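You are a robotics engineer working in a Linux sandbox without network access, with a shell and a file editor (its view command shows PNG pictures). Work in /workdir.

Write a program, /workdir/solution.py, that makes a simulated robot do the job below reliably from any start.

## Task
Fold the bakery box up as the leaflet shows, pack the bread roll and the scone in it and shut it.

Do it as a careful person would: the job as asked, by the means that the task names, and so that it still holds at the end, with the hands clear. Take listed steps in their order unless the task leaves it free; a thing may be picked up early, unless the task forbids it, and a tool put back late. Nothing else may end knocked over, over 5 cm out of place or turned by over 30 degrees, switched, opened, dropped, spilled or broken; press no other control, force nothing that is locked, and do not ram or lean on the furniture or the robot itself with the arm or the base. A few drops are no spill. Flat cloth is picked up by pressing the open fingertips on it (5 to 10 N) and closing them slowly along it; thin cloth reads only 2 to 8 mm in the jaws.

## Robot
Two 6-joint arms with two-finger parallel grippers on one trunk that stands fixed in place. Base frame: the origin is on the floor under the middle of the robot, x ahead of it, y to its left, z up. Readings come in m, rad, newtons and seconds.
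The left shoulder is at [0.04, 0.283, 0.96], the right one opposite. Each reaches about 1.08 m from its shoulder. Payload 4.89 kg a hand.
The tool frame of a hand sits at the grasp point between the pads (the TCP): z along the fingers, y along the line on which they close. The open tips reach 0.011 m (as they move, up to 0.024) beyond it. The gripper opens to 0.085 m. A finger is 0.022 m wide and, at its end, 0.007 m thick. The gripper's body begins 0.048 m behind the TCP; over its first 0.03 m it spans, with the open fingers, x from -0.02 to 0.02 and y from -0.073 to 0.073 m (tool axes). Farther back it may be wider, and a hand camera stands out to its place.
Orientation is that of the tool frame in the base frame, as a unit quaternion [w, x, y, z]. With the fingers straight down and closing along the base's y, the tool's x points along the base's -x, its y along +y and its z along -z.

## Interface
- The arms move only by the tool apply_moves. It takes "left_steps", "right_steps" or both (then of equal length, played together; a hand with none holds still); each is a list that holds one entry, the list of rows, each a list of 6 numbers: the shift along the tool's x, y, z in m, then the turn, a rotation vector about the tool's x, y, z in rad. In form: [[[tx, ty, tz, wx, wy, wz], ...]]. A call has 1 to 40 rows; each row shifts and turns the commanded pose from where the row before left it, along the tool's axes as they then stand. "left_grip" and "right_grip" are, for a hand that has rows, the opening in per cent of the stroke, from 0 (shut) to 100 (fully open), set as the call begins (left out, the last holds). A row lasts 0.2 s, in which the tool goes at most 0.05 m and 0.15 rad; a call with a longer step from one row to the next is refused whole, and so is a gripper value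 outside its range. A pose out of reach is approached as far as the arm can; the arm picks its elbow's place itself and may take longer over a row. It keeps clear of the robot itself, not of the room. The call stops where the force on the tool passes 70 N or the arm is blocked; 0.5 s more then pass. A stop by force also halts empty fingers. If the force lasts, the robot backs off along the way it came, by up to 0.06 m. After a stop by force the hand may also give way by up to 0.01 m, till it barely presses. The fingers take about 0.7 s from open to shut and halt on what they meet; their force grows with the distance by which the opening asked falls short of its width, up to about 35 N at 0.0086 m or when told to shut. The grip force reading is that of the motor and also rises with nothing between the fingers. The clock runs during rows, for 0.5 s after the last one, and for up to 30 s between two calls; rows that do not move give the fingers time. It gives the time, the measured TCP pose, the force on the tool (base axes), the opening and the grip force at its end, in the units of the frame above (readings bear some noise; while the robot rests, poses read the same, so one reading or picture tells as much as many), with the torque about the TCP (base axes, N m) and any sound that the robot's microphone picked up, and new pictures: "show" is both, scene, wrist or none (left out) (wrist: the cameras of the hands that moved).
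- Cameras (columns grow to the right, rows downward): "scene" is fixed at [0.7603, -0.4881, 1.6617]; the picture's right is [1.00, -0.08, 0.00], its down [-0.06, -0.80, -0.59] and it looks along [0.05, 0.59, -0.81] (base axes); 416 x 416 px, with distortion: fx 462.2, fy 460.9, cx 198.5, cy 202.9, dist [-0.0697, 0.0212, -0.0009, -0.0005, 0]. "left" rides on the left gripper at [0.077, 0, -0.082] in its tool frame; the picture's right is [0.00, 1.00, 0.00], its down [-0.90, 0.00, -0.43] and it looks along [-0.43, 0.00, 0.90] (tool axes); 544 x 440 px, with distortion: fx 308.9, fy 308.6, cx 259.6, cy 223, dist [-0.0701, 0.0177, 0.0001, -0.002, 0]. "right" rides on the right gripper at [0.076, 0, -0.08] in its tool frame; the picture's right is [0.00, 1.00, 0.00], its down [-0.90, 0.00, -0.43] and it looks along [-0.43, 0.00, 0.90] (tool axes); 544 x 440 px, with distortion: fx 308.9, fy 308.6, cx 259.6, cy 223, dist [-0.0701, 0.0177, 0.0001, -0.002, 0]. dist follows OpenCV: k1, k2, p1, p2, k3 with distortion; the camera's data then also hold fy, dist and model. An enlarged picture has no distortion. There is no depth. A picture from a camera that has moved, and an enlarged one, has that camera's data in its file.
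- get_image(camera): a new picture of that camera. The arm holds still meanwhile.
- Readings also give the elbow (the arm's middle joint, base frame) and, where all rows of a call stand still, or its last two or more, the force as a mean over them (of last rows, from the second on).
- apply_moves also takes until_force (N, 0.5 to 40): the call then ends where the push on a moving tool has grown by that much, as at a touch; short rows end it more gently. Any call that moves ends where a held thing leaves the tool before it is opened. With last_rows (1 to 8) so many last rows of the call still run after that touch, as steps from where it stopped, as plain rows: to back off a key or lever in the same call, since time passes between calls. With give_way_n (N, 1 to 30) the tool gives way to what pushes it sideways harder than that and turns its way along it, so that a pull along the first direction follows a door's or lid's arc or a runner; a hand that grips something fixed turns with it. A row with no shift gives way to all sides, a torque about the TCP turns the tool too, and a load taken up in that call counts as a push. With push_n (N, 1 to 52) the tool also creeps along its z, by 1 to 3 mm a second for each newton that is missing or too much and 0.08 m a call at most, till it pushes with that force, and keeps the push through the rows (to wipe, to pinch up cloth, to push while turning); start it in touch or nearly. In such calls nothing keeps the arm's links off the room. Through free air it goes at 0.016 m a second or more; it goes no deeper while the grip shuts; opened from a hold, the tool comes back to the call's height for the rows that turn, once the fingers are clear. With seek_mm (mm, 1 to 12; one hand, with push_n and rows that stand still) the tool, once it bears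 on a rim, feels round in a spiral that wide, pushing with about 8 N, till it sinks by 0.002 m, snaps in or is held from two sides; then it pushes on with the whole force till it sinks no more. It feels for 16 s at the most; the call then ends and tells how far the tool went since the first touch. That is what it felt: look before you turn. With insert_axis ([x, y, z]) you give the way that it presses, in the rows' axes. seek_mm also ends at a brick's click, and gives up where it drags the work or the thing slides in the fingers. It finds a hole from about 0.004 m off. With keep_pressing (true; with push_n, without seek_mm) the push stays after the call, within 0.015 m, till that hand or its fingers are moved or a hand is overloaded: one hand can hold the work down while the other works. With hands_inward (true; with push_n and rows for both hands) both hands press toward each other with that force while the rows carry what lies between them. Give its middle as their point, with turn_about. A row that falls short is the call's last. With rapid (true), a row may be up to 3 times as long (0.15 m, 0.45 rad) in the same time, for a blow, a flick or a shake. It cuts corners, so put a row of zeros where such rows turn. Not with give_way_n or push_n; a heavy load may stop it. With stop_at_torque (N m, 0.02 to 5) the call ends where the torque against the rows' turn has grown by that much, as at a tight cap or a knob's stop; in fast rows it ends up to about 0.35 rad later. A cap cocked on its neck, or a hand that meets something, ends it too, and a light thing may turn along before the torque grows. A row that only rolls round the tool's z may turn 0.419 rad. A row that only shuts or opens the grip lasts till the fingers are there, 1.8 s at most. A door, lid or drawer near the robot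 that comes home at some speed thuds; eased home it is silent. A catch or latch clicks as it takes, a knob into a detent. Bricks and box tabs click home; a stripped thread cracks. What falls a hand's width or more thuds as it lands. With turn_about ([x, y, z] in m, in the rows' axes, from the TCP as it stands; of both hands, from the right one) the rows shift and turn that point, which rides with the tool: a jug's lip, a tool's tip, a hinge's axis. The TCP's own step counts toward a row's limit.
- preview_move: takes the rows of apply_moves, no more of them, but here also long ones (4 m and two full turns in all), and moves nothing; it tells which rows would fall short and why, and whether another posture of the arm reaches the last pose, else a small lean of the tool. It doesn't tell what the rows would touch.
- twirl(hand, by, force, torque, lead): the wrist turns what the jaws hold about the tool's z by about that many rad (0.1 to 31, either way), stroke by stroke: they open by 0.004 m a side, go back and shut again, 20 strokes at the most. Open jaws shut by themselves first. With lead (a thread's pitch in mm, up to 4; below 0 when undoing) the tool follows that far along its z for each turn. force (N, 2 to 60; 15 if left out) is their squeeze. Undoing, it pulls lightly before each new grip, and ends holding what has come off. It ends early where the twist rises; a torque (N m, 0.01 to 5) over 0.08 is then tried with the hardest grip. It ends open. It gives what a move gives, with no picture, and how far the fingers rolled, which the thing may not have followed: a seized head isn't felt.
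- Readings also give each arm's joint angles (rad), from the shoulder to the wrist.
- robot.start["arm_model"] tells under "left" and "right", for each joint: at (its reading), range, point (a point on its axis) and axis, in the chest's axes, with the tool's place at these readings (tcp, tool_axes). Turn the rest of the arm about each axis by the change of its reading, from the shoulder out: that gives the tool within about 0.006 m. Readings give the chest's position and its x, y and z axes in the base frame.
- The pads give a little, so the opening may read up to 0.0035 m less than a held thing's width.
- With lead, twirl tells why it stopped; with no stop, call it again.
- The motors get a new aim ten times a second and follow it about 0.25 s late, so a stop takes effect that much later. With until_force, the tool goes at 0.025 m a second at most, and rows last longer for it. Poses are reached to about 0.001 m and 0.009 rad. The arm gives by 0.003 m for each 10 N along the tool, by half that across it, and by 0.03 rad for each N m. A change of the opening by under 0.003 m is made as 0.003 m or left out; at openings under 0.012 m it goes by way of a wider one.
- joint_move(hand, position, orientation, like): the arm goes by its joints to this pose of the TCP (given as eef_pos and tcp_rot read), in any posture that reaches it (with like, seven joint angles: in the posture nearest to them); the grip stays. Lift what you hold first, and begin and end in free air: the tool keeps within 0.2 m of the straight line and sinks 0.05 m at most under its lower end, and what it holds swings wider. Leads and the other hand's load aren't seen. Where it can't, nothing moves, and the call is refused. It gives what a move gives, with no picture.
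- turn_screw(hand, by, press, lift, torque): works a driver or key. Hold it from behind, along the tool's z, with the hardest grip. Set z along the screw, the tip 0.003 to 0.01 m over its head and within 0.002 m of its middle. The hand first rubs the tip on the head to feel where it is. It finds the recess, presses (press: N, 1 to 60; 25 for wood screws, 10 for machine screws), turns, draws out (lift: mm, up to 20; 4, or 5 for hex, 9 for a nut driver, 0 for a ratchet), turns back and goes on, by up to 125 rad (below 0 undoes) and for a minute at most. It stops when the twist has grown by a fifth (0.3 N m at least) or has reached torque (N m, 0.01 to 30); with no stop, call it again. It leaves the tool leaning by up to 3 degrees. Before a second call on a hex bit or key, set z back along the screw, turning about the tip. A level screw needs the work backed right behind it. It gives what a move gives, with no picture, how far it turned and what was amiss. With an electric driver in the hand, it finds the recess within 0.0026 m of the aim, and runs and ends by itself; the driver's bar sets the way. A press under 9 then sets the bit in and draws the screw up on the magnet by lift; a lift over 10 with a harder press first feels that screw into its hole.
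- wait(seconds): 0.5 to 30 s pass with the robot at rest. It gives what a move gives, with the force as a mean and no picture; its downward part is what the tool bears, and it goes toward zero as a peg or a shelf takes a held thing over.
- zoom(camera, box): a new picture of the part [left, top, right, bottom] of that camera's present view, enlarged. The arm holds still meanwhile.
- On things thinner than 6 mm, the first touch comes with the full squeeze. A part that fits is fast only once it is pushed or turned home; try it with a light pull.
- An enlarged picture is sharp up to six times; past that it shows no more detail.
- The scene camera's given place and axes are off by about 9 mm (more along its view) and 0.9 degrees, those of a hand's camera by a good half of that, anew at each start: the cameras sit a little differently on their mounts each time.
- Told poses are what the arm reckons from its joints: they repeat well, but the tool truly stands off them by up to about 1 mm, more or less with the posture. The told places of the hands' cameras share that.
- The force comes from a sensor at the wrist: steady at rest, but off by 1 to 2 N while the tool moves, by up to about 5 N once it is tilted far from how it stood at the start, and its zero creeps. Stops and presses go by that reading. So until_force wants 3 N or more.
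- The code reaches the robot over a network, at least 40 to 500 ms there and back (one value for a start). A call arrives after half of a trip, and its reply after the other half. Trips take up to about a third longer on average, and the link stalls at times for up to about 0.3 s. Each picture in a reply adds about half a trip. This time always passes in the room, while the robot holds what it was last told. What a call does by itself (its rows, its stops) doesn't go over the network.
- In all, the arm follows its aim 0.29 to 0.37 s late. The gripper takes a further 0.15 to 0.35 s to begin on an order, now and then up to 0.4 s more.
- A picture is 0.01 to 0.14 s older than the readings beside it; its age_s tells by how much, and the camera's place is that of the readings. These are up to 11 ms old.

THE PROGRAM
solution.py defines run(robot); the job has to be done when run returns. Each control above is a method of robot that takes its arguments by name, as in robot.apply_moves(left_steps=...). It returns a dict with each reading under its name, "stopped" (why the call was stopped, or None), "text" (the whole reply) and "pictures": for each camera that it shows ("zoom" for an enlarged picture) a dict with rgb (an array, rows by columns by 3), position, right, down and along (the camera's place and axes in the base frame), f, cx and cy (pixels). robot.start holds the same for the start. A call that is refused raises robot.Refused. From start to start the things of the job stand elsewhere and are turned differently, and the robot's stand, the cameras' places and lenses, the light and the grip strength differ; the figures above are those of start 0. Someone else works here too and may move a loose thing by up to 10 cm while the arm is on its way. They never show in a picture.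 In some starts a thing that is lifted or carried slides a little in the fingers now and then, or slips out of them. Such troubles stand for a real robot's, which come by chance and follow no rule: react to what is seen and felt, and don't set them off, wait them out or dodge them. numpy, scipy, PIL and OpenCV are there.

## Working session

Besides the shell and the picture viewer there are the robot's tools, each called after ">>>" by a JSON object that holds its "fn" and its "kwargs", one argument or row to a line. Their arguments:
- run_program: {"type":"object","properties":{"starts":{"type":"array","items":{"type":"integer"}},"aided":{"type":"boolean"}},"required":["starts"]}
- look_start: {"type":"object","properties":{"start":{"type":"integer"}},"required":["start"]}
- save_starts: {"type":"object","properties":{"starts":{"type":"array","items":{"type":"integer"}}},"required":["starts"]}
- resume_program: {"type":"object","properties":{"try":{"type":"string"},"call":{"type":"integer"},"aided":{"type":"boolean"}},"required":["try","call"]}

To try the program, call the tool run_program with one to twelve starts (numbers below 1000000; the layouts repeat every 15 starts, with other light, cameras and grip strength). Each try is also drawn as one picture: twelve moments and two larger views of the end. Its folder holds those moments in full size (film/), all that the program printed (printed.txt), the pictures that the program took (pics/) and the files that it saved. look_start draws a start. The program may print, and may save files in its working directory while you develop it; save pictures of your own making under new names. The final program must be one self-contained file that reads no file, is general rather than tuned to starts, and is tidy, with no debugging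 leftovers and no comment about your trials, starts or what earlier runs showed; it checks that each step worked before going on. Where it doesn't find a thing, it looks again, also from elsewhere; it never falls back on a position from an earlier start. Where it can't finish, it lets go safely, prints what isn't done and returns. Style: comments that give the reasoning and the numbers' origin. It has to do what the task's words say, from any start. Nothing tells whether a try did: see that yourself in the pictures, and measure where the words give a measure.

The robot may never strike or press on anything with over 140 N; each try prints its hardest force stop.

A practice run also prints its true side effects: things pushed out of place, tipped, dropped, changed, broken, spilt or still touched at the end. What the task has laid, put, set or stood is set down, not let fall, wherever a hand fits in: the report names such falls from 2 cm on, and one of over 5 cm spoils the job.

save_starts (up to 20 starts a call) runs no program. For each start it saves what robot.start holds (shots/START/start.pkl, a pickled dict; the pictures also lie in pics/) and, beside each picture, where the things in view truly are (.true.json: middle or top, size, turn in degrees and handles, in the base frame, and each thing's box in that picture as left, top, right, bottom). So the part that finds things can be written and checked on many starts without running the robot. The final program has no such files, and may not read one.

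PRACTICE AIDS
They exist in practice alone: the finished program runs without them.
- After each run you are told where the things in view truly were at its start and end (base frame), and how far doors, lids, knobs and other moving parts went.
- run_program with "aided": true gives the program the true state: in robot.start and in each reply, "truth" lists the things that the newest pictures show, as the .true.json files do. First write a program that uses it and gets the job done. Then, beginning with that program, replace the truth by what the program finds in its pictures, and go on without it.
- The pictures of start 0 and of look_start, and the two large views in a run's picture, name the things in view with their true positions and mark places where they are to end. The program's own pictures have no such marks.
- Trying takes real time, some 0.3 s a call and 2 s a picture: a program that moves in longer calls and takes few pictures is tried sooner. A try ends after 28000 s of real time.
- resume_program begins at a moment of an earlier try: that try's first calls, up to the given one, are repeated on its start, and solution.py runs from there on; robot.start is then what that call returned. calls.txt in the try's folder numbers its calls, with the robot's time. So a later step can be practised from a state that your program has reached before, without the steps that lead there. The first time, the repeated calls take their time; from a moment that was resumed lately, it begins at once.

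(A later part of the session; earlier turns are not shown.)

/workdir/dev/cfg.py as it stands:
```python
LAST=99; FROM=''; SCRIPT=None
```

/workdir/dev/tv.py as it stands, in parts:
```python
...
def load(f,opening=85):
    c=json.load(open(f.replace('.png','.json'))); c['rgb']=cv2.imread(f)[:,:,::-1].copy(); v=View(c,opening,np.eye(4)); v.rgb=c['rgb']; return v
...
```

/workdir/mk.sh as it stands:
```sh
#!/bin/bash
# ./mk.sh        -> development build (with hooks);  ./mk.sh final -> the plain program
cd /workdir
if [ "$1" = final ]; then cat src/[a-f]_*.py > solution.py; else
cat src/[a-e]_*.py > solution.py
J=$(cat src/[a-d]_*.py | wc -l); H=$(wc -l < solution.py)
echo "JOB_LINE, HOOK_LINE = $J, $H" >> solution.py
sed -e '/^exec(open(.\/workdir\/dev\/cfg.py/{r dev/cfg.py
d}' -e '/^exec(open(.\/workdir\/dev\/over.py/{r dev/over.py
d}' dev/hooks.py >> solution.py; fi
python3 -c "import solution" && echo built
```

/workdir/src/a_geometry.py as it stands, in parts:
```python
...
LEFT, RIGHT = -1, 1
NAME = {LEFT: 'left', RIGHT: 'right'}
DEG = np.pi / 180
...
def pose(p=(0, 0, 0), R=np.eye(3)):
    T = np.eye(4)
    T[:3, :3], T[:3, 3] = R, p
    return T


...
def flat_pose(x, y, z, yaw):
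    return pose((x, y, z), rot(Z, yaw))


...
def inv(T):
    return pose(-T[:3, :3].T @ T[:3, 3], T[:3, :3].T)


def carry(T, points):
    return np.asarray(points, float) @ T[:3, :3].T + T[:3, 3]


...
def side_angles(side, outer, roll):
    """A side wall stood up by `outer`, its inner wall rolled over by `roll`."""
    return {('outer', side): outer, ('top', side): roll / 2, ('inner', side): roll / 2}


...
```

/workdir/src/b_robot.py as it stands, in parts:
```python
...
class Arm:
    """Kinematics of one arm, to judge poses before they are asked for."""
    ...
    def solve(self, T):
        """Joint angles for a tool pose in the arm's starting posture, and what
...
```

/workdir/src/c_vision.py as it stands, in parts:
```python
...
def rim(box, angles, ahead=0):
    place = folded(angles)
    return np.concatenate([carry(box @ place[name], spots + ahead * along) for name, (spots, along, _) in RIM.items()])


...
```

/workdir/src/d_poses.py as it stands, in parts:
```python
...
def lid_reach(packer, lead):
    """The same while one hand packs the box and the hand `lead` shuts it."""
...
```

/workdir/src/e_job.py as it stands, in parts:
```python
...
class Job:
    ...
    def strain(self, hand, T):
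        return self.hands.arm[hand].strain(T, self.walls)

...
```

```bash
cd /workdir; cat > /tmp/k3.py <<'EOF'
import sys,pickle,glob,json
exec(''.join(open(f).read() for f in sorted(glob.glob('/workdir/src/[a-e]_*.py'))))
for n,d,P in ((4,490,None),(0,450,None)):
    st=pickle.load(open(f'/workdir/shots/{n}/start.pkl','rb')); A={h:Arm(st,h) for h in NAME}
    th={}
    for f in glob.glob(f'/workdir/shots/{n}/pics/*.true.json')+glob.glob(f'/workdir/shots/{n+15}/pics/*.true.json'):
        for t in json.load(open(f))['things']: th[t['name']]=t
    P=np.array([th[k]['centre'] for k in ('bread roll','scone')])*1000; E=flat_pose(0,0,740,-45)@pose(d*Y)
    print(n,'pastries',carry(inv(E),P).round().tolist(),'leaflet',carry(inv(E),np.array(th['bakery box leaflet']['centre'])*1000).round() if 'bakery box leaflet' in th else '')
    R=[]
    for al in range(150,520,30):
      for dp,tn in [(62, 0), (100, 0), (95, 15), (95, -15), (120, 30), (120, -30),(120,-45)]:
        for lead in NAME:
            B=E@flat_pose(al,dp,0,tn); s=[A[h].strain(B@T) for h,T in lid_reach(RIGHT,lead)]
            room=np.linalg.norm(rim(B,{'front':90,'back':90,**side_angles(1,90,180),**side_angles(-1,90,180)})[:,None,:2]-P[:,:2],axis=2).min()-75
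            R.append((round(sum(s),2),al,dp,tn,lead,int(room),B[:2,3].round().tolist(),np.round(s,1).tolist(),[int(A[h].solve(B@T)[0][2]/DEG) for h,T in lid_reach(RIGHT,lead)]))
    for r in sorted(R)[:6]: print(r)
EOF
python3 /tmp/k3.py
```

```text
4 pastries [[779.0, 163.0, 28.0], [689.0, 198.0, 30.0]] leaflet 
(np.float64(1.49), 210, 95, -15, -1, 281, [562.0, 265.0], [0.9, 0.0, 0.0, 0.0, 0.5, 0.0, 0.1, 0.0, 0.0], [15, 100, 123, 96, 22, 137, 151, 56, 80])
(np.float64(1.5), 240, 95, -15, -1, 252, [583.0, 244.0], [1.1, 0.0, 0.0, 0.0, 0.3, 0.0, 0.0, 0.0, 0.0], [13, 96, 119, 92, 25, 136, 150, 53, 78])
(np.float64(1.69), 180, 95, -15, -1, 310, [541.0, 286.0], [0.9, 0.0, 0.0, 0.0, 0.8, 0.0, 0.0, 0.0, 0.0], [16, 104, 128, 100, 18, 138, 150, 59, 82])
(np.float64(1.73), 270, 95, -15, -1, 223, [605.0, 223.0], [1.5, 0.0, 0.0, 0.0, 0.2, 0.0, 0.0, 0.0, 0.0], [9, 92, 114, 87, 27, 134, 149, 50, 76])
(np.float64(2.23), 150, 95, -15, -1, 339, [520.0, 308.0], [0.9, 0.0, 0.0, 0.0, 1.3, 0.0, 0.0, 0.0, 0.0], [16, 108, 132, 104, 11, 138, 150, 61, 84])
(np.float64(10.0), 180, 120, -45, -1, 331, [559.0, 304.0], [0.0, 0.0, 0.0, 0.0, 10.0, 0.0, 0.0, 0.0, 0.0], [48, 97, 133, 91, 2, 102, 115, 92, 106])
0 pastries [[822.0, 176.0, 28.0], [736.0, 220.0, 28.0]] leaflet 
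(np.float64(0.04), 330, 120, -30, -1, 221, [636.0, 170.0], [0.0, 0.0, 0.0, 0.0, 0.0, 0.0, 0.0, 0.0, 0.0], [40, 80, 110, 74, 35, 116, 132, 74, 94])
(np.float64(0.04), 360, 120, -30, -1, 194, [658.0, 148.0], [0.0, 0.0, 0.0, 0.0, 0.0, 0.0, 0.0, 0.0, 0.0], [38, 74, 105, 68, 35, 113, 129, 70, 91])
(np.float64(0.05), 300, 120, -30, -1, 249, [615.0, 191.0], [0.0, 0.0, 0.0, 0.0, 0.1, 0.0, 0.0, 0.0, 0.0], [42, 85, 115, 79, 34, 118, 134, 77, 96])
(np.float64(0.07), 330, 120, -45, -1, 245, [636.0, 170.0], [0.0, 0.0, 0.0, 0.0, 0.1, 0.0, 0.0, 0.0, 0.0], [55, 76, 114, 70, 33, 98, 114, 93, 108])
(np.float64(0.07), 360, 120, -45, -1, 218, [658.0, 148.0], [0.0, 0.0, 0.0, 0.0, 0.1, 0.0, 0.0, 0.0, 0.0], [53, 71, 109, 63, 33, 95, 112, 90, 107])
(np.float64(0.08), 270, 120, -30, -1, 277, [594.0, 212.0], [0.0, 0.0, 0.0, 0.0, 0.1, 0.0, 0.0, 0.0, 0.0], [44, 90, 120, 85, 33, 120, 135, 79, 98])
```

```bash
cd /workdir; sed -i 's/for dp,tn in \[.*\]:/for dp,tn in [(62,0),(72,-8),(78,-15),(85,-22),(92,-30),(120,-30)]:/; s/sorted(R)\[:6\]/sorted(R)[:4]/' /tmp/k3.py; python3 /tmp/k3.py; python3 tools/tr.py 041/105 315 380 | cut -c1-150
```

```text
4 pastries [[779.0, 163.0, 28.0], [689.0, 198.0, 30.0]] leaflet 
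(np.float64(0.2), 270, 85, -22, -1, 230, [598.0, 216.0], [0.1, 0.0, 0.0, 0.0, 0.1, 0.0, 0.0, 0.0, 0.0], [32, 91, 117, 86, 31, 128, 143, 66, 88])
(np.float64(0.22), 240, 85, -22, -1, 258, [576.0, 237.0], [0.1, 0.0, 0.0, 0.0, 0.2, 0.0, 0.0, 0.0, 0.0], [33, 95, 122, 91, 29, 130, 144, 68, 90])
(np.float64(0.22), 330, 92, -30, -1, 182, [645.0, 178.0], [0.0, 0.0, 0.0, 0.0, 0.2, 0.0, 0.0, 0.0, 0.0], [35, 78, 109, 72, 29, 114, 130, 71, 92])
(np.float64(0.23), 300, 85, -22, -1, 203, [619.0, 194.0], [0.2, 0.0, 0.0, 0.0, 0.1, 0.0, 0.0, 0.0, 0.0], [30, 86, 112, 81, 33, 126, 141, 63, 85])
0 pastries [[822.0, 176.0, 28.0], [736.0, 220.0, 28.0]] leaflet 
(np.float64(0.0), 150, 85, -22, -1, 395, [484.0, 272.0], [0.0, 0.0, 0.0, 0.0, 0.0, 0.0, 0.0, 0.0, 0.0], [50, 111, 136, 107, 39, 138, 149, 83, 101])
(np.float64(0.0), 180, 92, -30, -1, 371, [511.0, 256.0], [0.0, 0.0, 0.0, 0.0, 0.0, 0.0, 0.0, 0.0, 0.0], [55, 105, 134, 101, 39, 129, 141, 90, 107])
(np.float64(0.0), 210, 92, -30, -1, 343, [532.0, 235.0], [0.0, 0.0, 0.0, 0.0, 0.0, 0.0, 0.0, 0.0, 0.0], [55, 101, 130, 97, 41, 128, 141, 89, 106])
(np.float64(0.0), 240, 92, -30, -1, 315, [553.0, 214.0], [0.0, 0.0, 0.0, 0.0, 0.0, 0.0, 0.0, 0.0, 0.0], [54, 97, 125, 92, 43, 126, 140, 87, 105])
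315  first_wing:630>hold_lid:570 R[34 74 172] |     
316  first_wing:630>hold_lid:571 R[29 42 137] w21.9/0.1 | lid-11 (-4.0 -22.2 y-7.1) 606 143 760; 600 204 760;  
317  first_wing:630>hold_lid:573 R[29 50 138] F0,-1,3 w2.0/26.9 | lid. (4.4 -1.7 y-0.1) 635 147 760; 610 202 760;  
318  first_wing:631>wing:578 L[-144 77 176] F-3,1,1 w0.0/21.6 |     
319  first_wing:631>wing:578 L[-144 76 113] F-2,0,2 R[29 50 138] F0,-2,6 |     
320  first_wing:631>wing:579 L[-104 62 113] F-4,1,1 |     
321  wing:580>swing:287 L[-46 33 113] F-3,0,0 | lw158 (4.9 -0.8 y-0.1)   
322 wait first_wing:631>wing:581 |     
323  wing:582>swing:287 L[-93 25 113] F-3,1,1 | lw93    
324  first_wing:631>wing:584 L[-149 10 152] F-3,0,0 |   635 147 760; 610 201 760;  
325  first_wing:632>let_lid_go:587 R[30 50 140] w39.9/0.0 | lid-6    
326  first_wing:632>let_lid_go:588 R[30 50 217] | lid-7    
  # locate True q0.85 err (-1.3 3.6 0.5 y-0.2) B95/90 lid-11/-7 lfe85/89 lbe86/89 rbe86/89 rt100/89
===== 12 shut the lid
332  shut:637>park:54 R[254 -240 238] |  (1.3 -3.6 y0.2)   
333  shut:638>hold_lid:569 L[-25 86 221] w80.1/0.0 |     
334  shut:638>hold_lid:570 L[-25 76 171] |     
335  shut:638>hold_lid:571 L[-26 43 135] F-1,-2,0 w21.9/0.5 | B91 lid-3    
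336  shut:638>hold_lid:573 L[-25 51 135] w2.0/26.5 | F90 lid. (0.2 0.5 y0.2) 636 148 760; 611 202 761;  
337  shut:639>wing:578 R[142 76 176] w0.0/26.3 |     
338  shut:639>wing:578 R[142 76 113] F2,-1,2 |   636 148 760; 611 202 760;  
339  shut:639>wing:579 R[103 62 113] F2,-1,2 | rw4    
340  wing:580>swing:287 R[44 32 113] F2,-1,1 | rw159 (0.7 1.4 y0.2) 637 148 760; 611 202 760;  
341 wait shut:639>wing:581 |     
342  wing:582>swing:287 R[92 25 113] F2,0,1 | rw94  636 148 760; 611 202 760;  
343  shut:639>wing:584 R[148 10 152] F2,0,1 |  (0.2 0.5 y0.2)   
344  shut:640>hold_rim:592 R[110 -10 83] w50.0/0.1 |  (0.7 1.4 y0.2)   
345  shut:640>hold_rim:593 R[85 -10 57] |     
346  shut:640>hold_rim:594 R[85 -9 53] F0,-1,14 |  (0.2 0.5 y0.2)   
347  shut:641>flap:600 L[-26 51 136] w6.0/0.4 | lid-2    
348  shut:641>flap:601 L[-26 51 172] | lid.    
349  shut:641>flap:602 L[-26 84 146] F-3,3,4 | B89 flap102 lid-19    
350 wait shut:641>flap:603 |     
351  shut:641>flap:604 L[-25 67 162] F-3,0,-2 | flap51 lid-11 lt. rw93 (-0.3 -0.4 y1.2) 636 148 760; 610 202 761;  
352  shut:641>flap:606 L[-25 66 163] F-3,1,-1 w30.4/0.1 |   636 148 760; 610 202 760;  
353  shut:641>flap:607 L[-26 31 198] F-3,1,-1 |     
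354  shut:642>tuck:613 L[-21 58 206] |   636 149 760; 610 202 760;  
355  shut:642>tuck:614 L[-20 120 133] |     
356  shut:642>tuck:615 L[-20 38 133] | B91 lid23    
357  shut:642>tuck:616 L[-21 -23 119] F-2,0,0 | flap57 lid44    
358  shut:642>tuck:617 L[-20 -22 101] F-3,-3,2 | flap102 lid55  636 149 760; 610 203 760;  
359  shut:642>tuck:619 L[-20 -33 74] F0,-2,1 | flap101 lid73 (-1.2 0.1 y1.2)   
360  shut:642>tuck:620 L[-20 -39 57] | F89 flap91 lid88  636 149 760; 611 203 760;  
361  shut:642>tuck:622 L[-20 -39 55] | flap89 lid90    
362 wait shut:642>tuck:623 |   636 149 760; 610 203 760;  
363  shut:642>tuck:625 L[-21 -40 94] |     
364  attempt:696>shut:643 R[84 -10 93] |  (-1.2 0.1 y0.2) 635 149 760; 610 203 760;  
  # locate True q0.99 err (-0.2 -0.7 0.5 y-0.1) lfe84/89 lbe86/90 rbe86/89 rt100/90
371  shut:645>park:54 L[-336 100 239] |  (0.2 0.7 y0.1)   
```

```bash
cd /workdir; sed -i 's/        stands = \[(62, 0), (100, 0).*/        stands = [(75, 0), (100, 0)] + [(depth, side * turn) for depth, turn in ((85, 22), (92, 30), (120, 30))\n                                        for side in NAME]/' src/e_job.py; ./mk.sh && (timeout 550 python3 dev/mock2.py 4 9 > /tmp/m1.txt 2>&1 & timeout 550 python3 dev/mock2.py 0 8 > /tmp/m2.txt 2>&1; wait; cat /tmp/m1.txt /tmp/m2.txt | cut -c1-230)
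```

```text
built
== 4  [619. 116.] -47 1 [600. 225.] -67 -1 t 754 calls 311
== 9  [672. -50.] -92 1 [725.  40.] -90 -1 t 747 calls 312
    search_pastries look  Rwall -10:@73.103.39
== 0  [622.  57.] -47 1 [638. 130.] -67 -1 t 759 calls 313
== 8  [622. -23.] -92 1 [675. -23.] -90 1 t 749 calls 309
```

>>> {"fn": "run_program", "kwargs": {
  "starts": [104,110,114,109,112,116],
  "aided": true
}}

```text
start 104: the program ran to its end; ended at 951 s after 356 calls; force stops 0; side effects: none; picture: runs/043_start104/film.png
truly, at the start (base frame, m): bakery box middle [0.537, 0.013, 0.741], turned -83.0 degrees; bread roll middle [0.679, -0.282, 0.768], turned -90.0 degrees; bakery box inside top [0.541, 0.014, 0.742], turned -83.0 degrees; scone middle [0.679, -0.378, 0.768], turned -90.0 degrees; bakery box left wall top middle [0.521, 0.149, 0.741], turned to -0.0 degrees (shut 90.0, open 0.0); bakery box left outer wall middle [0.524, 0.12, 0.741], turned to -0.0 degrees (shut 90.0, open 0.0); bakery box left inner wall middle [0.517, 0.178, 0.741], turned to -0.0 degrees (shut 90.0, open 0.0); bakery box left back ear middle [0.601, 0.122, 0.741], turned to 0.0 degrees (shut 90.0, open 0.0); bakery box left front ear middle [0.45, 0.104, 0.741], turned to -0.0 degrees (shut 90.0, open 0.0); bakery box back wall middle [0.615, 0.022, 0.741], turned to -0.0 degrees (shut 90.0, open 0.0); bakery box left lid wing middle [0.681, 0.124, 0.741], turned to 0.0 degrees (shut 90.0, open 0.0); bakery box front wall middle [0.46, 0.004, 0.741], turned to 0.0 degrees (shut 90.0, open 0.0); bakery box lid middle [0.691, 0.032, 0.741], turned to -0.0 degrees (shut 90.0, open 0.0); cooling board middle [0.679, -0.33, 0.745], turned -180.0 degrees;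 bakery box right back ear middle [0.625, -0.078, 0.741], turned to 0.0 degrees (shut 90.0, open 0.0); bakery box right outer wall middle [0.55, -0.094, 0.741], turned to -0.0 degrees (shut 90.0, open 0.0)
truly, at the end (base frame, m): bakery box middle [0.472, 0.012, 0.741], turned -89.0 degrees; bread roll middle [0.482, 0.042, 0.76], turned -74.0 degrees; bakery box inside top [0.476, 0.012, 0.742], turned -89.0 degrees; scone middle [0.475, -0.016, 0.76], turned -61.0 degrees; bakery box right wall top middle [0.474, -0.067, 0.795], turned to 90.9 degrees (shut 90.0, open 0.0); bakery box left wall top middle [0.471, 0.091, 0.795], turned to 90.0 degrees (shut 90.0, open 0.0); cooling board middle [0.679, -0.33, 0.745], turned -180.0 degrees; bakery box right outer wall middle [0.474, -0.069, 0.768], turned to 89.5 degrees (shut 90.0, open 0.0); bakery box right front ear middle [0.445, -0.067, 0.767], turned to 89.4 degrees (shut 90.0, open 0.0); bakery box left outer wall middle [0.471, 0.093, 0.768], turned to 89.5 degrees (shut 90.0, open 0.0); bakery box left front ear middle [0.441, 0.09, 0.767], turned to 89.5 degrees (shut 90.0, open 0.0); bakery box right inner wall middle [0.474, -0.064, 0.769], turned to 88.4 degrees (shut 90.0, open 0.0); bakery box right lid wing middle [0.474, -0.059, 0.773], turned to 94.1 degrees (shut 90.0, open 0.0); bakery box left inner wall middle [0.471, 0.088, 0.769], turned to 89.3 degrees (shut 90.0, open 0.0); bakery box left lid wing middle [0.471, 0.083, 0.773], turned to 93.8 degrees (shut 90.0, open 0.0); bakery box lid middle [0.473, 0.012, 0.793], turned to 91.5 degrees (shut 90.0, open 0.0)
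truly, parts that move: bakery box left wall top turns from 90 (shut) to 0 (open) degrees: -0 at the start, -0 to 102.2 on the way, 90 at the end; bakery box left outer wall turns from 90 (shut) to 0 (open) degrees: -0 at the start, -0 to 90.3 on the way, 89.5 at the end; bakery box left inner wall turns from 90 (shut) to 0 (open) degrees: -0 at the start, -0 to 94.1 on the way, 89.3 at the end; bakery box left back ear turns from 90 (shut) to 0 (open) degrees: 0 at the start, -20.2 to 147.6 on the way, 89.5 at the end; bakery box left front ear turns from 90 (shut) to 0 (open) degrees: -0 at the start, -18.7 to 155 on the way, 89.5 at the end; bakery box back wall turns from 90 (shut) to 0 (open) degrees: -0 at the start, -0.5 to 146.3 on the way, 90.9 at the end; bakery box left lid wing turns from 90 (shut) to 0 (open) degrees: 0 at the start, 0 to 158.8 on the way, 93.8 at the end; bakery box front wall turns from 90 (shut) to 0 (open) degrees: 0 at the start, 0 to 145.8 on the way, 89.5 at the end
ALL DONE t=951 B91 F90 flap88 lid92 lw94 rw94

start 110: the program ran to its end; ended at 901 s after 381 calls; force stops 0; side effects: rollbox on the floor; baked roll on the floor; baked scone on the floor; picture: runs/043_start110/film.png
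truly, at the start (base frame, m): bakery box middle [0.674, -0.026, 0.741], turned -5.0 degrees; bread roll middle [0.802, -0.372, 0.768], turned 139.0 degrees; bakery box inside top [0.674, -0.022, 0.742], turned -5.0 degrees; scone middle [0.73, -0.309, 0.768], turned 139.0 degrees; bakery box left lid wing middle [0.596, 0.138, 0.741], turned to 0.0 degrees (shut 90.0, open 0.0); bakery box left back ear middle [0.581, 0.059, 0.741], turned to 0.0 degrees (shut 90.0, open 0.0); bakery box lid middle [0.687, 0.129, 0.741], turned to -0.0 degrees (shut 90.0, open 0.0); bakery box back wall middle [0.681, 0.052, 0.741], turned to -0.0 degrees (shut 90.0, open 0.0); bakery box tuck flap middle [0.694, 0.202, 0.741], turned to -0.0 degrees (shut 90.0, open 0.0); bakery box left outer wall middle [0.566, -0.016, 0.741], turned to -0.0 degrees (shut 90.0, open 0.0); bakery box left wall top middle [0.537, -0.014, 0.741], turned to -0.0 degrees (shut 90.0, open 0.0); bakery box left inner wall middle [0.509, -0.011, 0.741], turned to -0.0 degrees (shut 90.0, open 0.0); bakery box right lid wing middle [0.78, 0.122, 0.741], turned to 0.0 degrees (shut 90.0, open 0.0); bakery box right back ear middle [0.781, 0.042, 0.741], turned to 0.0 degrees (shut 90.0, open 0.0); bakery box left front ear middle [0.567, -0.093, 0.741], turned to -0.0 degrees (shut 90.0, open 0.0); bakery box front wall middle [0.667, -0.103, 0.741], turned to 0.0 degrees (shut 90.0, open 0.0)
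truly, at the end (base frame, m): bakery box middle [0.412, 0.04, 0.07], turned -57.0 degrees; bread roll middle [0.375, -0.041, 0.018], turned -154.0 degrees; bakery box inside top [0.41, 0.038, 0.074], turned -57.0 degrees; cooling board middle [0.766, -0.34, 0.745], turned 49.0 degrees
truly, parts that move: bakery box left lid wing turns from 90 (shut) to 0 (open) degrees: 0 at the start, 0 to 158.1 on the way, 92.7 at the end; bakery box left back ear turns from 90 (shut) to 0 (open) degrees: 0 at the start, -20.6 to 148.4 on the way, 89.5 at the end; bakery box lid turns from 90 (shut) to 0 (open) degrees: -0 at the start, -35.4 to 17.7 on the way, 4 at the end; bakery box back wall turns from 90 (shut) to 0 (open) degrees: -0 at the start, -0.5 to 146.5 on the way, 91.4 at the end; bakery box tuck flap turns from 90 (shut) to 0 (open) degrees: -0 at the start, -0 to 101.2 on the way, 52.2 at the end; bakery box left outer wall turns from 90 (shut) to 0 (open) degrees: -0 at the start, -0 to 90.5 on the way, 89.5 at the end; bakery box left wall top turns from 90 (shut) to 0 (open) degrees: -0 at the start, -0 to 100.7 on the way, 89.3 at the end; bakery box left inner wall turns from 90 (shut) to 0 (open) degrees: -0 at the start, -0.1 to 101 on the way, 89.9 at the end
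Trouble at "shut the lid": the box is not to be made out
ALL DONE t=901 B91 F88 flap52 lid4 lw93 ri57 ro41 rt57 rw94

start 114: the program ran to its end; ended at 1621 s after 587 calls; force stops 0; side effects: baked roll broken; picture: runs/043_start114/film.png
truly, at the start (base frame, m): bakery box middle [0.795, -0.09, 0.741], turned -74.0 degrees; bread roll middle [0.902, -0.337, 0.768], turned -68.0 degrees; bakery box inside top [0.799, -0.089, 0.742], turned -74.0 degrees; scone middle [0.937, -0.426, 0.768], turned -68.0 degrees; bakery box left front ear middle [0.694, -0.015, 0.741], turned to -0.0 degrees (shut 90.0, open 0.0); bakery box left inner wall middle [0.749, 0.069, 0.741], turned to -0.0 degrees (shut 90.0, open 0.0); bakery box left wall top middle [0.757, 0.042, 0.741], turned to -0.0 degrees (shut 90.0, open 0.0); bakery box left outer wall middle [0.765, 0.014, 0.741], turned to -0.0 degrees (shut 90.0, open 0.0); bakery box front wall middle [0.721, -0.112, 0.741], turned to 0.0 degrees (shut 90.0, open 0.0); bakery box right front ear middle [0.75, -0.208, 0.741], turned to -0.0 degrees (shut 90.0, open 0.0); bakery box left back ear middle [0.84, 0.028, 0.741], turned to 0.0 degrees (shut 90.0, open 0.0); bakery box right inner wall middle [0.842, -0.249, 0.741], turned to -0.0 degrees (shut 90.0, open 0.0); bakery box right wall top middle [0.834, -0.222, 0.741], turned to -0.0 degrees (shut 90.0, open 0.0); bakery box right outer wall middle [0.826, -0.194, 0.741], turned to -0.0 degrees (shut 90.0, open 0.0); bakery box back wall middle [0.87, -0.068, 0.741], turned to -0.0 degrees (shut 90.0, open 0.0)
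truly, at the end (base frame, m): bakery box middle [0.732, -0.072, 0.741], turned -90.0 degrees; bread roll middle [0.748, -0.049, 0.76], turned -64.0 degrees; bakery box inside top [0.736, -0.072, 0.742], turned -90.0 degrees; scone middle [0.72, -0.102, 0.76], turned -38.0 degrees; bakery box right lid wing middle [0.728, -0.144, 0.807], turned to 93.2 degrees (shut 90.0, open 0.0); bakery box left lid wing middle [0.729, -0.001, 0.807], turned to 94.3 degrees (shut 90.0, open 0.0); bakery box right wall top middle [0.731, -0.151, 0.795], turned to 93.4 degrees (shut 90.0, open 0.0); bakery box left wall top middle [0.733, 0.007, 0.795], turned to 89.3 degrees (shut 90.0, open 0.0); bakery box right front ear middle [0.703, -0.151, 0.766], turned to 89.5 degrees (shut 90.0, open 0.0); bakery box left front ear middle [0.704, 0.007, 0.766], turned to 89.4 degrees (shut 90.0, open 0.0); bakery box right outer wall middle [0.731, -0.153, 0.768], turned to 89.5 degrees (shut 90.0, open 0.0); bakery box left outer wall middle [0.733, 0.009, 0.768], turned to 89.5 degrees (shut 90.0, open 0.0); bakery box right inner wall middle [0.732, -0.148, 0.768], turned to 85.8 degrees (shut 90.0, open 0.0); bakery box tuck flap middle [0.676, -0.072, 0.845], turned to 48.9 degrees (shut 90.0, open 0.0); bakery box left inner wall middle [0.733, 0.004, 0.769], turned to 89.9 degrees (shut 90.0, open 0.0); bakery box lid middle [0.741, -0.072, 0.823], turned to 54.7 degrees (shut 90.0, open 0.0)
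truly, parts that move: bakery box left front ear turns from 90 (shut) to 0 (open) degrees: -0 at the start, -17.2 to 153.3 on the way, 89.4 at the end; bakery box left inner wall turns from 90 (shut) to 0 (open) degrees: -0 at the start, -0 to 92.6 on the way, 89.9 at the end; bakery box left wall top turns from 90 (shut) to 0 (open) degrees: -0 at the start, -0 to 101.2 on the way, 89.3 at the end; bakery box left outer wall turns from 90 (shut) to 0 (open) degrees: -0 at the start, -0 to 90.5 on the way, 89.5 at the end; bakery box front wall turns from 90 (shut) to 0 (open) degrees: 0 at the start, -0.4 to 145.3 on the way, 90.6 at the end; bakery box right front ear turns from 90 (shut) to 0 (open) degrees: -0 at the start, -17.2 to 155.3 on the way, 89.5 at the end; bakery box left back ear turns from 90 (shut) to 0 (open) degrees: 0 at the start, -18.1 to 147.9 on the way, 89.5 at the end; bakery box right inner wall turns from 90 (shut) to 0 (open) degrees: -0 at the start, -0 to 94.6 on the way, 85.8 at the end
again: fold the front wall up call 117 B84 F49 lbe-6 lfe-7 lid-17 rbe-6 rfe-8 | true B82 F86 lbe-7 lfe-5 lid-16 rbe-7 rfe-5
Trouble at "pack one pastry": stopped in row 1 (right hand): the held thing left the tool; the commanded pose is now the measured one
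look: pack one pastry call 294 B91 F90 lbe87 li85 lid-18 rbe86 | true B90 F89 lid-16
again: pack one pastry call 298 B91 F90 lbe87 li86 lid-18 rbe86 rfe79 rt98 | true B90 F89 lid-16
again: shut the lid call 419 B89 F93 flap89 lbe87 li87 lid47 lw95 rbe85 rfe80 rt99 rw94 | true B91 F91 flap47 lid55 lw94 ri86 rt93 rw93
again: shut the lid call 461 B90 F96 flap89 lbe86 li87 lid46 lw95 rbe86 rfe82 rt99 rw94 | true B91 F91 flap47 lid55 lw94 ri86 rt93 rw93
again: shut the lid call 503 B89 F98 flap89 lbe86 li87 lid48 lw95 rbe86 rfe82 rt99 rw94 | true B91 F91 flap47 lid55 lw94 ri86 rt93 rw93
again: shut the lid call 545 B89 F98 flap89 lbe86 li87 lid47 lw95 rbe87 rfe82 rt99 rw94 | true B91 F91 flap47 lid55 lw94 ri86 rt93 rw93
ALL DONE t=1621 B91 F91 flap49 lid55 lw94 ri86 rt93 rw93

start 109: the program ran to its end; ended at 960 s after 353 calls; force stops 0; side effects: none; picture: runs/043_start109/film.png
truly, at the start (base frame, m): bakery box middle [0.765, 0.135, 0.741], turned -48.0 degrees; bread roll middle [1.013, -0.089, 0.768], turned 114.0 degrees; bakery box inside top [0.768, 0.137, 0.742], turned -48.0 degrees; scone middle [0.974, -0.001, 0.77], turned 114.0 degrees; bakery box right front ear middle [0.776, 0.009, 0.741], turned to -0.0 degrees (shut 90.0, open 0.0); bakery box left inner wall middle [0.653, 0.257, 0.741], turned to 0.0 degrees (shut 90.0, open 0.0); bakery box left wall top middle [0.672, 0.236, 0.741], turned to 0.0 degrees (shut 90.0, open 0.0); bakery box left back ear middle [0.754, 0.26, 0.741], turned to 0.0 degrees (shut 90.0, open 0.0); bakery box front wall middle [0.707, 0.082, 0.741], turned to -0.0 degrees (shut 90.0, open 0.0); bakery box left outer wall middle [0.692, 0.215, 0.741], turned to -0.0 degrees (shut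 90.0, open 0.0); bakery box left lid wing middle [0.818, 0.308, 0.741], turned to -0.0 degrees (shut 90.0, open 0.0); bakery box right wall top middle [0.857, 0.033, 0.741], turned to -0.1 degrees (shut 90.0, open 0.0); bakery box right inner wall middle [0.876, 0.012, 0.741], turned to -0.1 degrees (shut 90.0, open 0.0); bakery box right outer wall middle [0.837, 0.055, 0.741], turned to 0.0 degrees (shut 90.0, open 0.0); bakery box left front ear middle [0.641, 0.158, 0.741], turned to -0.0 degrees (shut 90.0, open 0.0); bakery box back wall middle [0.822, 0.187, 0.741], turned to 0.1 degrees (shut 90.0, open 0.0)
truly, at the end (base frame, m): bakery box middle [0.525, 0.203, 0.741], turned -73.0 degrees; bread roll middle [0.52, 0.154, 0.76], turned 127.0 degrees; bakery box inside top [0.529, 0.204, 0.742], turned -73.0 degrees; scone middle [0.531, 0.224, 0.76], turned 124.0 degrees; bakery box right lid wing middle [0.543, 0.132, 0.808], turned to 88.8 degrees (shut 90.0, open 0.0); bakery box right wall top middle [0.548, 0.128, 0.795], turned to 90.3 degrees (shut 90.0, open 0.0); bakery box right outer wall middle [0.549, 0.126, 0.768], turned to 89.5 degrees (shut 90.0, open 0.0); bakery box right inner wall middle [0.547, 0.131, 0.769], turned to 88.9 degrees (shut 90.0, open 0.0); bakery box left lid wing middle [0.501, 0.27, 0.808], turned to 95.3 degrees (shut 90.0, open 0.0); bakery box left wall top middle [0.503, 0.279, 0.795], turned to 92.2 degrees (shut 90.0, open 0.0); bakery box tuck flap middle [0.473, 0.187, 0.844], turned to 52.5 degrees (shut 90.0, open 0.0); bakery box left outer wall middle [0.502, 0.281, 0.768], turned to 89.5 degrees (shut 90.0, open 0.0); bakery box lid middle [0.534, 0.206, 0.823], turned to 54.1 degrees (shut 90.0,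 open 0.0); bakery box front wall middle [0.477, 0.189, 0.768], turned to 90.8 degrees (shut 90.0, open 0.0); bakery box back wall middle [0.574, 0.218, 0.768], turned to 91.3 degrees (shut 90.0, open 0.0)
truly, parts that move: bakery box right front ear turns from 90 (shut) to 0 (open) degrees: -0 at the start, -15 to 154.3 on the way, 89.4 at the end; bakery box left inner wall turns from 90 (shut) to 0 (open) degrees: 0 at the start, -0.2 to 93.6 on the way, 87 at the end; bakery box left wall top turns from 90 (shut) to 0 (open) degrees: 0 at the start, -0.1 to 101.9 on the way, 92.2 at the end; bakery box left back ear turns from 90 (shut) to 0 (open) degrees: 0 at the start, -21.7 to 145 on the way, 89.5 at the end; bakery box front wall turns from 90 (shut) to 0 (open) degrees: -0 at the start, -0 to 145.1 on the way, 90.8 at the end; bakery box left outer wall turns from 90 (shut) to 0 (open) degrees: -0 at the start, -0 to 90.3 on the way, 89.5 at the end; bakery box left lid wing turns from 90 (shut) to 0 (open) degrees: -0 at the start, -0 to 161.6 on the way, 95.3 at the end; bakery box right wall top turns from 90 (shut) to 0 (open) degrees: -0.1 at the start, -0.1 to 103.8 on the way, 90.3 at the end
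ALL DONE t=960 B91 F91 flap52 li87 lid54 lw95 rw89

start 112: the program ran to its end; ended at 884 s after 384 calls; force stops 0; side effects: rollbox on the floor; baked roll on the floor; baked scone on the floor; picture: runs/043_start112/film.png
truly, at the start (base frame, m): bakery box middle [0.755, 0.079, 0.741], turned -86.0 degrees; bread roll middle [0.792, -0.356, 0.768], turned 179.0 degrees; bakery box inside top [0.759, 0.079, 0.742], turned -86.0 degrees; scone middle [0.696, -0.355, 0.768], turned 179.0 degrees; cooling board middle [0.744, -0.356, 0.745], turned 89.0 degrees; bakery box left front ear middle [0.671, 0.173, 0.741], turned to -0.0 degrees (shut 90.0, open 0.0); bakery box front wall middle [0.677, 0.073, 0.741], turned to 0.0 degrees (shut 90.0, open 0.0); bakery box left outer wall middle [0.746, 0.187, 0.741], turned to -0.0 degrees (shut 90.0, open 0.0); bakery box left wall top middle [0.744, 0.216, 0.741], turned to -0.0 degrees (shut 90.0, open 0.0); bakery box left inner wall middle [0.742, 0.244, 0.741], turned to -0.0 degrees (shut 90.0, open 0.0); bakery box right front ear middle [0.686, -0.027, 0.741], turned to -0.0 degrees (shut 90.0, open 0.0); bakery box right inner wall middle [0.767, -0.086, 0.741], turned to -0.0 degrees (shut 90.0, open 0.0); bakery box left back ear middle [0.823, 0.185, 0.741], turned to 0.0 degrees (shut 90.0, open 0.0); bakery box right wall top middle [0.765, -0.058, 0.741], turned to -0.0 degrees (shut 90.0, open 0.0)
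truly, at the end (base frame, m): bakery box middle [0.663, 0.048, 0.001], turned 9.0 degrees; bread roll middle [-0.068, -0.365, 0.018], turned -36.0 degrees; bakery box inside top [0.663, 0.051, 0.002], turned 9.0 degrees; scone middle [0.473, -0.011, 0.017], turned -155.0 degrees
truly, parts that move: bakery box left front ear turns from 90 (shut) to 0 (open) degrees: -0 at the start, -19.2 to 156.2 on the way, 89.4 at the end; bakery box front wall turns from 90 (shut) to 0 (open) degrees: 0 at the start, -0.6 to 146 on the way, 89.5 at the end; bakery box left outer wall turns from 90 (shut) to 0 (open) degrees: -0 at the start, -0 to 90.5 on the way, 89.5 at the end; bakery box left wall top turns from 90 (shut) to 0 (open) degrees: -0 at the start, -0.1 to 101.1 on the way, 89.7 at the end; bakery box left inner wall turns from 90 (shut) to 0 (open) degrees: -0 at the start, -0.2 to 91.8 on the way, 89.5 at the end; bakery box right front ear turns from 90 (shut) to 0 (open) degrees: -0 at the start, -19.2 to 154.7 on the way, 89.4 at the end; bakery box right inner wall turns from 90 (shut) to 0 (open) degrees: -0 at the start, -0 to 91.8 on the way, 88.6 at the end; bakery box left back ear turns from 90 (shut) to 0 (open) degrees: 0 at the start, -20.2 to 149.7 on the way, 89.4 at the end
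again: shut the lid call 360 B90 F90 flap90 lbe86 li84 lid24 lo95 lw90 rbe87 rw95 | true B91 F90 flap53 lid9 lw92 rw93
Trouble at "shut the lid": stopped in row 8 (right hand): the arm was blocked; the commanded pose is now the measured one
The right hand is not clear: stopped in row 3 (right hand): the arm was blocked (forearm on something outside); the commanded pose is now the measured one
look: shut the lid call 371 B90 F90 flap90 lbe86 li84 lo95 lw90 rbe87 rw95 | true B91 F90 flap53 lid9 lw92 rw93
again: draw the blank to the table's edge call 384 B110 F91 flap-2 lbe86 li85 lid-7 lo95 lt31 lw-2 rbe87 ro94 rw-2 | true B91 F90 flap53 lid9 lw92 rw93
BUG in  IndexError('too many indices for array: array is 1-dimensional, but 2 were indexed')

start 116: the program ran to its end; ended at 823 s after 355 calls; force stops 0; side effects: none; picture: runs/043_start116/film.png
truly, at the start (base frame, m): bakery box middle [0.594, -0.034, 0.741], turned -137.0 degrees; bread roll middle [0.596, -0.325, 0.768], turned -38.0 degrees; bakery box inside top [0.597, -0.036, 0.742], turned -137.0 degrees; scone middle [0.672, -0.384, 0.768], turned -38.0 degrees; bakery box left outer wall middle [0.673, 0.04, 0.741], turned to -0.0 degrees (shut 90.0, open 0.0); bakery box left wall top middle [0.695, 0.059, 0.741], turned to -0.0 degrees (shut 90.0, open 0.0); bakery box left front ear middle [0.616, 0.091, 0.741], turned to -0.0 degrees (shut 90.0, open 0.0); bakery box left inner wall middle [0.716, 0.079, 0.741], turned to -0.0 degrees (shut 90.0, open 0.0); bakery box left back ear middle [0.72, -0.022, 0.741], turned to 0.0 degrees (shut 90.0, open 0.0); bakery box front wall middle [0.541, 0.024, 0.741], turned to 0.0 degrees (shut 90.0, open 0.0); bakery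 box back wall middle [0.647, -0.091, 0.741], turned to -0.0 degrees (shut 90.0, open 0.0); bakery box left lid wing middle [0.768, -0.086, 0.741], turned to 0.0 degrees (shut 90.0, open 0.0); bakery box lid middle [0.699, -0.147, 0.741], turned to -0.0 degrees (shut 90.0, open 0.0); bakery box right outer wall middle [0.514, -0.107, 0.741], turned to -0.0 degrees (shut 90.0, open 0.0); bakery box right front ear middle [0.468, -0.045, 0.741], turned to -0.0 degrees (shut 90.0, open 0.0); bakery box right back ear middle [0.572, -0.158, 0.741], turned to 0.0 degrees (shut 90.0, open 0.0)
truly, at the end (base frame, m): bakery box middle [0.405, 0.014, 0.741], turned -114.0 degrees; bread roll middle [0.429, 0.042, 0.76], turned -57.0 degrees; bakery box inside top [0.409, 0.012, 0.742], turned -114.0 degrees; scone middle [0.398, -0.006, 0.76], turned -28.0 degrees; cooling board middle [0.634, -0.354, 0.745], turned -128.0 degrees; bakery box right lid wing middle [0.372, -0.05, 0.808], turned to 93.0 degrees (shut 90.0, open 0.0); bakery box right wall top middle [0.373, -0.058, 0.795], turned to 90.8 degrees (shut 90.0, open 0.0); bakery box left lid wing middle [0.431, 0.08, 0.808], turned to 93.8 degrees (shut 90.0, open 0.0); bakery box left wall top middle [0.437, 0.086, 0.795], turned to 89.4 degrees (shut 90.0, open 0.0); bakery box left front ear middle [0.411, 0.097, 0.766], turned to 89.4 degrees (shut 90.0, open 0.0); bakery box right outer wall middle [0.372, -0.06, 0.768], turned to 89.5 degrees (shut 90.0, open 0.0); bakery box right inner wall middle [0.374, -0.055, 0.769], turned to 88.4 degrees (shut 90.0, open 0.0); bakery box left outer wall middle [0.438, 0.088, 0.768], turned to 89.5 degrees (shut 90.0, open 0.0); bakery box left inner wall middle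 [0.436, 0.083, 0.769], turned to 89.8 degrees (shut 90.0, open 0.0); bakery box tuck flap middle [0.356, 0.036, 0.844], turned to 55.2 degrees (shut 90.0, open 0.0); bakery box right front ear middle [0.347, -0.046, 0.766], turned to 89.4 degrees (shut 90.0, open 0.0)
truly, parts that move: bakery box left outer wall turns from 90 (shut) to 0 (open) degrees: -0 at the start, -0 to 90.4 on the way, 89.5 at the end; bakery box left wall top turns from 90 (shut) to 0 (open) degrees: -0 at the start, -0 to 98.4 on the way, 89.4 at the end; bakery box left front ear turns from 90 (shut) to 0 (open) degrees: -0 at the start, -17.2 to 153.8 on the way, 89.4 at the end; bakery box left inner wall turns from 90 (shut) to 0 (open) degrees: -0 at the start, -0.1 to 105.3 on the way, 89.8 at the end; bakery box left back ear turns from 90 (shut) to 0 (open) degrees: 0 at the start, -17.7 to 148 on the way, 89.5 at the end; bakery box front wall turns from 90 (shut) to 0 (open) degrees: 0 at the start, -0.1 to 145.3 on the way, 89.9 at the end; bakery box back wall turns from 90 (shut) to 0 (open) degrees: -0 at the start, -1.4 to 145.5 on the way, 91.3 at the end; bakery box left lid wing turns from 90 (shut) to 0 (open) degrees: 0 at the start, 0 to 160 on the way, 93.8 at the end
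ALL DONE t=823 B91 F90 flap55 lid54 lw94 rw93
```

```bash
cd /workdir; for s in 104 110 112 109 116 114; do echo "--- $s"; n=$(grep -m1 "hold_rim" runs/043_start$s/trace.txt | cut -d' ' -f1); python3 tools/tr.py 043/$s $((n+2)) $((n+27)) | grep -v "wait\|flap:60[0-9] .*| *$" | sed -E 's/ -?[0-9]+ -?[0-9]+ [0-9]+;//g; s/shut:[0-9]+>//; s/attempt:[0-9]+>//' | cut -c1-135 | head -19; done
```

```text
--- 104
331  hold_rim:599 L[-86 -9 50] F0,-2,14 |     
332  flap:605 R[25 51 134] w5.3/0.4 | lid-2    
334  flap:607 R[25 85 146] F-1,0,2 | B89 flap102 lid-20 (0.6 1.6 y0.7)   
336  flap:609 R[25 68 161] F-1,0,-4 | flap53 lid-11 (1.6 0.5 y-0.3)  
337  flap:611 R[25 67 162] F0,0,-3 w29.9/0.2 |    
338  flap:612 R[25 31 196] F0,0,-3 |     
339  tuck:618 R[20 59 204] |     
340  tuck:619 R[20 121 131] |     
341  tuck:620 R[20 40 131] F1,2,0 | B91 lid23   
342  tuck:621 R[20 -21 117] | flap58 lid45    
343  tuck:622 R[20 -21 100] F1,-3,2 | flap101 lid57   
344  tuck:624 R[20 -32 72] F0,-2,-1 | flap99 lid76    
345  tuck:625 R[21 -38 56] F0,0,2 | flap90 lid89    
346  tuck:627 R[21 -39 53] F0,1,2 | flap88 lid92    
348  tuck:630 R[21 -39 92] |     
349  shut:648 L[-86 -10 93] |     
  # locate True q0.98 err (-0.1 -1.0 0.3 y0.4) F103/90 lbe81/90 lt98/90 li94/89 ri83/88 rw98/94
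356  park:54 R[339 -38 238] |  (0.2 1.0 y-0.4)   
--- 110
348  hold_rim:599 L[-86 -9 51] F0,-5,10 |     
349  flap:605 R[26 51 136] w5.9/0.2 | lid-2    
350  flap:606 R[26 51 172] F1,0,-2 | rw94    
351  flap:607 R[26 84 147] F1,1,-2 | B88 flap101 lid-17    
353  flap:609 R[26 67 162] F0,0,-5 | flap52 lid-11 (5.6 -3.4 y-3.1)t2  
354  flap:611 R[26 67 163] F1,0,-4 w30.1/0.1 |  (5.6 -3.4 y-3.1)t1  
355  flap:612 R[26 31 198] F1,1,-3 |     
356  tuck:618 R[21 58 206] |    
357  tuck:619 R[21 121 133] |     
358  tuck:620 R[20 39 133] F2,1,0 | B91 lid18 ri57 (8.4 -9.5 y-7.1)t1  
359  tuck:621 L[-86 -10 47] F0,-3,1 R[21 -22 119] | lid4 rbe. (3.9 -76.4 y-42.1)t10  
360  tuck:622 R[21 -21 100] F0,1,-2 |  (-37.3 -162.9 y30.9)t114 !!thud, thud, thud,  
361  tuck:624 R[21 -31 74] |    
362  tuck:625 R[21 -39 58] |    
363  tuck:627 R[21 -39 54] |     
365  tuck:630 R[21 -39 94] |     
366  shut:648 L[-86 -10 94] F0,-4,0 |     
  # locate False q-0.00 err (115.7 120.7 0.3 y-30.9) lid90/4 lbe84/90 li83/90 rbe81/88 ro89/41 rt88/57 ri86/57 flap90/52
--- 112
328  hold_rim:599 R[86 -9 51] F-1,-1,10 |    
329  flap:605 L[-25 51 135] w5.6/0.4 | lid-2    
331  flap:607 L[-25 84 147] F0,-1,3 | B89 flap102 lid-19   
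333  flap:609 L[-25 67 163] F0,0,-4 | flap54 lid-12 (-5.0 -3.5 y4.4)t3  
334  flap:611 L[-25 67 163] F0,0,-2 w30.0/0.0 | flap53 (-5.0 -3.5 y4.4)t2  
335  flap:612 L[-25 31 197] F0,0,-2 |    
336  tuck:618 L[-20 58 206] |     
337  tuck:619 L[-20 120 133] |     
338  tuck:620 L[-20 39 133] F0,2,0 | B91 lid19 (-7.2 -7.3 y6.4)t1  
339  tuck:621 L[-20 -22 119] | lid9 (2.6 -90.1 y28.4)  
340  tuck:622 L[-20 -21 100] |  (-46.2 -21.9 y94.4)t23 !!thud, thud 
341  tuck:624 L[-20 -31 73] F0,0,-2 |  (-40.0 -18.3 y95.4)  
342  tuck:625 L[-20 -39 57] |     
343  tuck:627 L[-20 -39 53] |     
345  tuck:630 L[-20 -39 94] |     
346  shut:648 R[87 -10 94] |     
  # locate False q-0.00 err (14.5 -41.5 0.5 y-95.4) lid90/9 lbe86/89 li84/90 flap90/53
--- 109
328  hold_rim:599 R[87 -9 51] F0,-3,11 |     
329  flap:605 L[-25 51 135] w6.4/0.2 | lid-2    
331  flap:607 L[-26 84 147] F0,1,8 | B89 flap101 lid-18 (-2.4 2.1 y-0.5)  
333  flap:609 L[-25 67 162] R[87 -9 50] F1,-2,8 | flap53 lid-12 (-5.4 -2.0 y2.5)t2  
334  flap:611 L[-25 67 163] w30.0/0.1 |  (-6.3 -1.6 y2.5)  
335  flap:612 L[-26 31 197] |     
336  tuck:618 L[-21 59 205] |     
337  tuck:619 L[-21 121 132] |     
338  tuck:620 L[-21 39 132] | B91 lid19 (-8.9 -7.0 y6.5)  
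339  tuck:621 L[-21 -22 118] | lid4 (-18.1 -89.0 y-10.5)t3  
340  tuck:622 L[-21 -21 100] F0,-1,3 | flap58 lid39 (-13.2 -64.8 y-8.5)  
341  tuck:624 L[-21 -32 73] F-1,0,3 | lid79 rw89   
342  tuck:625 L[-20 -39 57] F-1,0,3 | lid84 (-13.9 -75.5 y-9.5)  
343  tuck:627 L[-21 -39 56] F-1,0,7 | lid86   
345  tuck:630 L[-21 -39 93] | flap52 lid54 (-13.8 -77.7 y-8.5)  
346  shut:648 R[86 -9 92] |     
347  look_at_box:44>park:54 R[87 -10 201] | F91    
  # locate True q0.63 err (-1.2 1.5 0.5 y0.2) F97/91 B88/91 lid95/54 flap90/52 lbe84/90 rw95/89
353  park:54 L[-349 23 240] F2,0,1 |  (1.2 -1.5 y-0.2)   
--- 116
330  hold_rim:599 L[-86 -10 50] F1,0,11 |  (2.0 -1.0 y-0.2)   
331  flap:605 R[26 50 136] w5.3/0.1 | lid-2    
332  flap:606 R[26 51 172] |    
333  flap:607 R[26 84 147] F0,1,4 | B88 flap102 lid-19 (2.0 -0.0 y-0.2)  
335  flap:609 R[25 67 162] F-1,-1,-3 | B89 flap55 lid-12 (6.0 -5.0 y-4.2)t4  
336  flap:611 R[25 66 163] w30.0/0.0 | lid-11 (7.0 -6.0 y-4.2)t2  
337  flap:612 R[26 30 198] |     
338  tuck:618 R[21 58 207] |  (7.0 -6.0 y-4.2)t1  
339  tuck:619 R[20 121 133] |     
340  tuck:620 L[-86 -10 48] F1,1,7 R[21 38 133] | B91 lid17 (8.9 -11.0 y-8.2)t1  
341  tuck:621 R[21 -23 119] | lid6 (0.7 -85.0 y-25.2)t1  
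342  tuck:622 R[21 -22 101] F-1,0,2 | flap58 lid39 (11.7 -65.0 y-23.2)  
343  tuck:624 R[21 -32 74] F1,0,2 | lid77 (12.7 -64.1 y-23.2)  
344  tuck:625 R[20 -40 58] | lid82 (10.7 -75.0 y-24.2)  
345  tuck:627 R[20 -40 56] F0,-2,4 | lid86    
347  tuck:630 R[21 -39 94] | flap55 lid54    
348  shut:648 L[-86 -10 93] F0,2,-1 |     
  # locate True q0.71 err (-3.0 -0.6 1.6 y-0.4) lid103/54 flap90/55 lbe86/90 li85/90 rbe84/90 ri85/88
355  park:54 R[297 172 240] |  (3.0 0.6 y0.4)   
--- 114
391  hold_rim:599 L[-86 -8 51] F-3,3,7 w47.6/0.0 |  (1.5 0.6 y0.3)  
392  flap:605 L[-86 -8 51] F-3,2,10 w49.6/1.2 R[25 51 135] w6.0/0.1 | lid-2   
394  flap:607 R[25 84 146] F-2,0,0 | B89 flap102 lid-20    
396  flap:609 R[25 67 163] | flap52 lid-12 (2.6 -0.3 y0.3)  
397  flap:611 R[25 67 163] F-1,0,-2 w30.0/0.1 |     
398  flap:612 R[25 32 197] |     
399  tuck:618 R[20 59 205] |     
400  tuck:619 R[20 120 133] |     
401  tuck:620 R[20 39 132] F0,2,0 | B91 lid23    
402  tuck:621 R[20 -22 119] | flap58 lid44 (2.6 -0.3 y-0.7)   
403  tuck:622 R[20 -22 100] F-1,-2,2 | flap101 lid56 (2.5 0.6 y0.3)  
404  tuck:624 R[20 -33 74] F-1,-3,2 | F91 flap95 lid70 (3.4 2.7 y1.3)  
405  tuck:625 R[20 -39 58] F0,0,4 | flap53 lid87    
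406  tuck:627 R[20 -38 57] F1,1,8 | flap50    
408  tuck:630 R[20 -39 94] | flap47 lid62    
409  shut:648 L[-85 -10 93] F-1,2,1 |     
412  look_at_box:46>look:39 R[20 -39 196] | lid55    
  # locate False q0.31 err (-3.5 -2.6 0.4 y-1.3) lid90/55 lt92/89 li87/90 rfe79/90 rbe85/90 rt99/93 ri90/86 flap90/47
```

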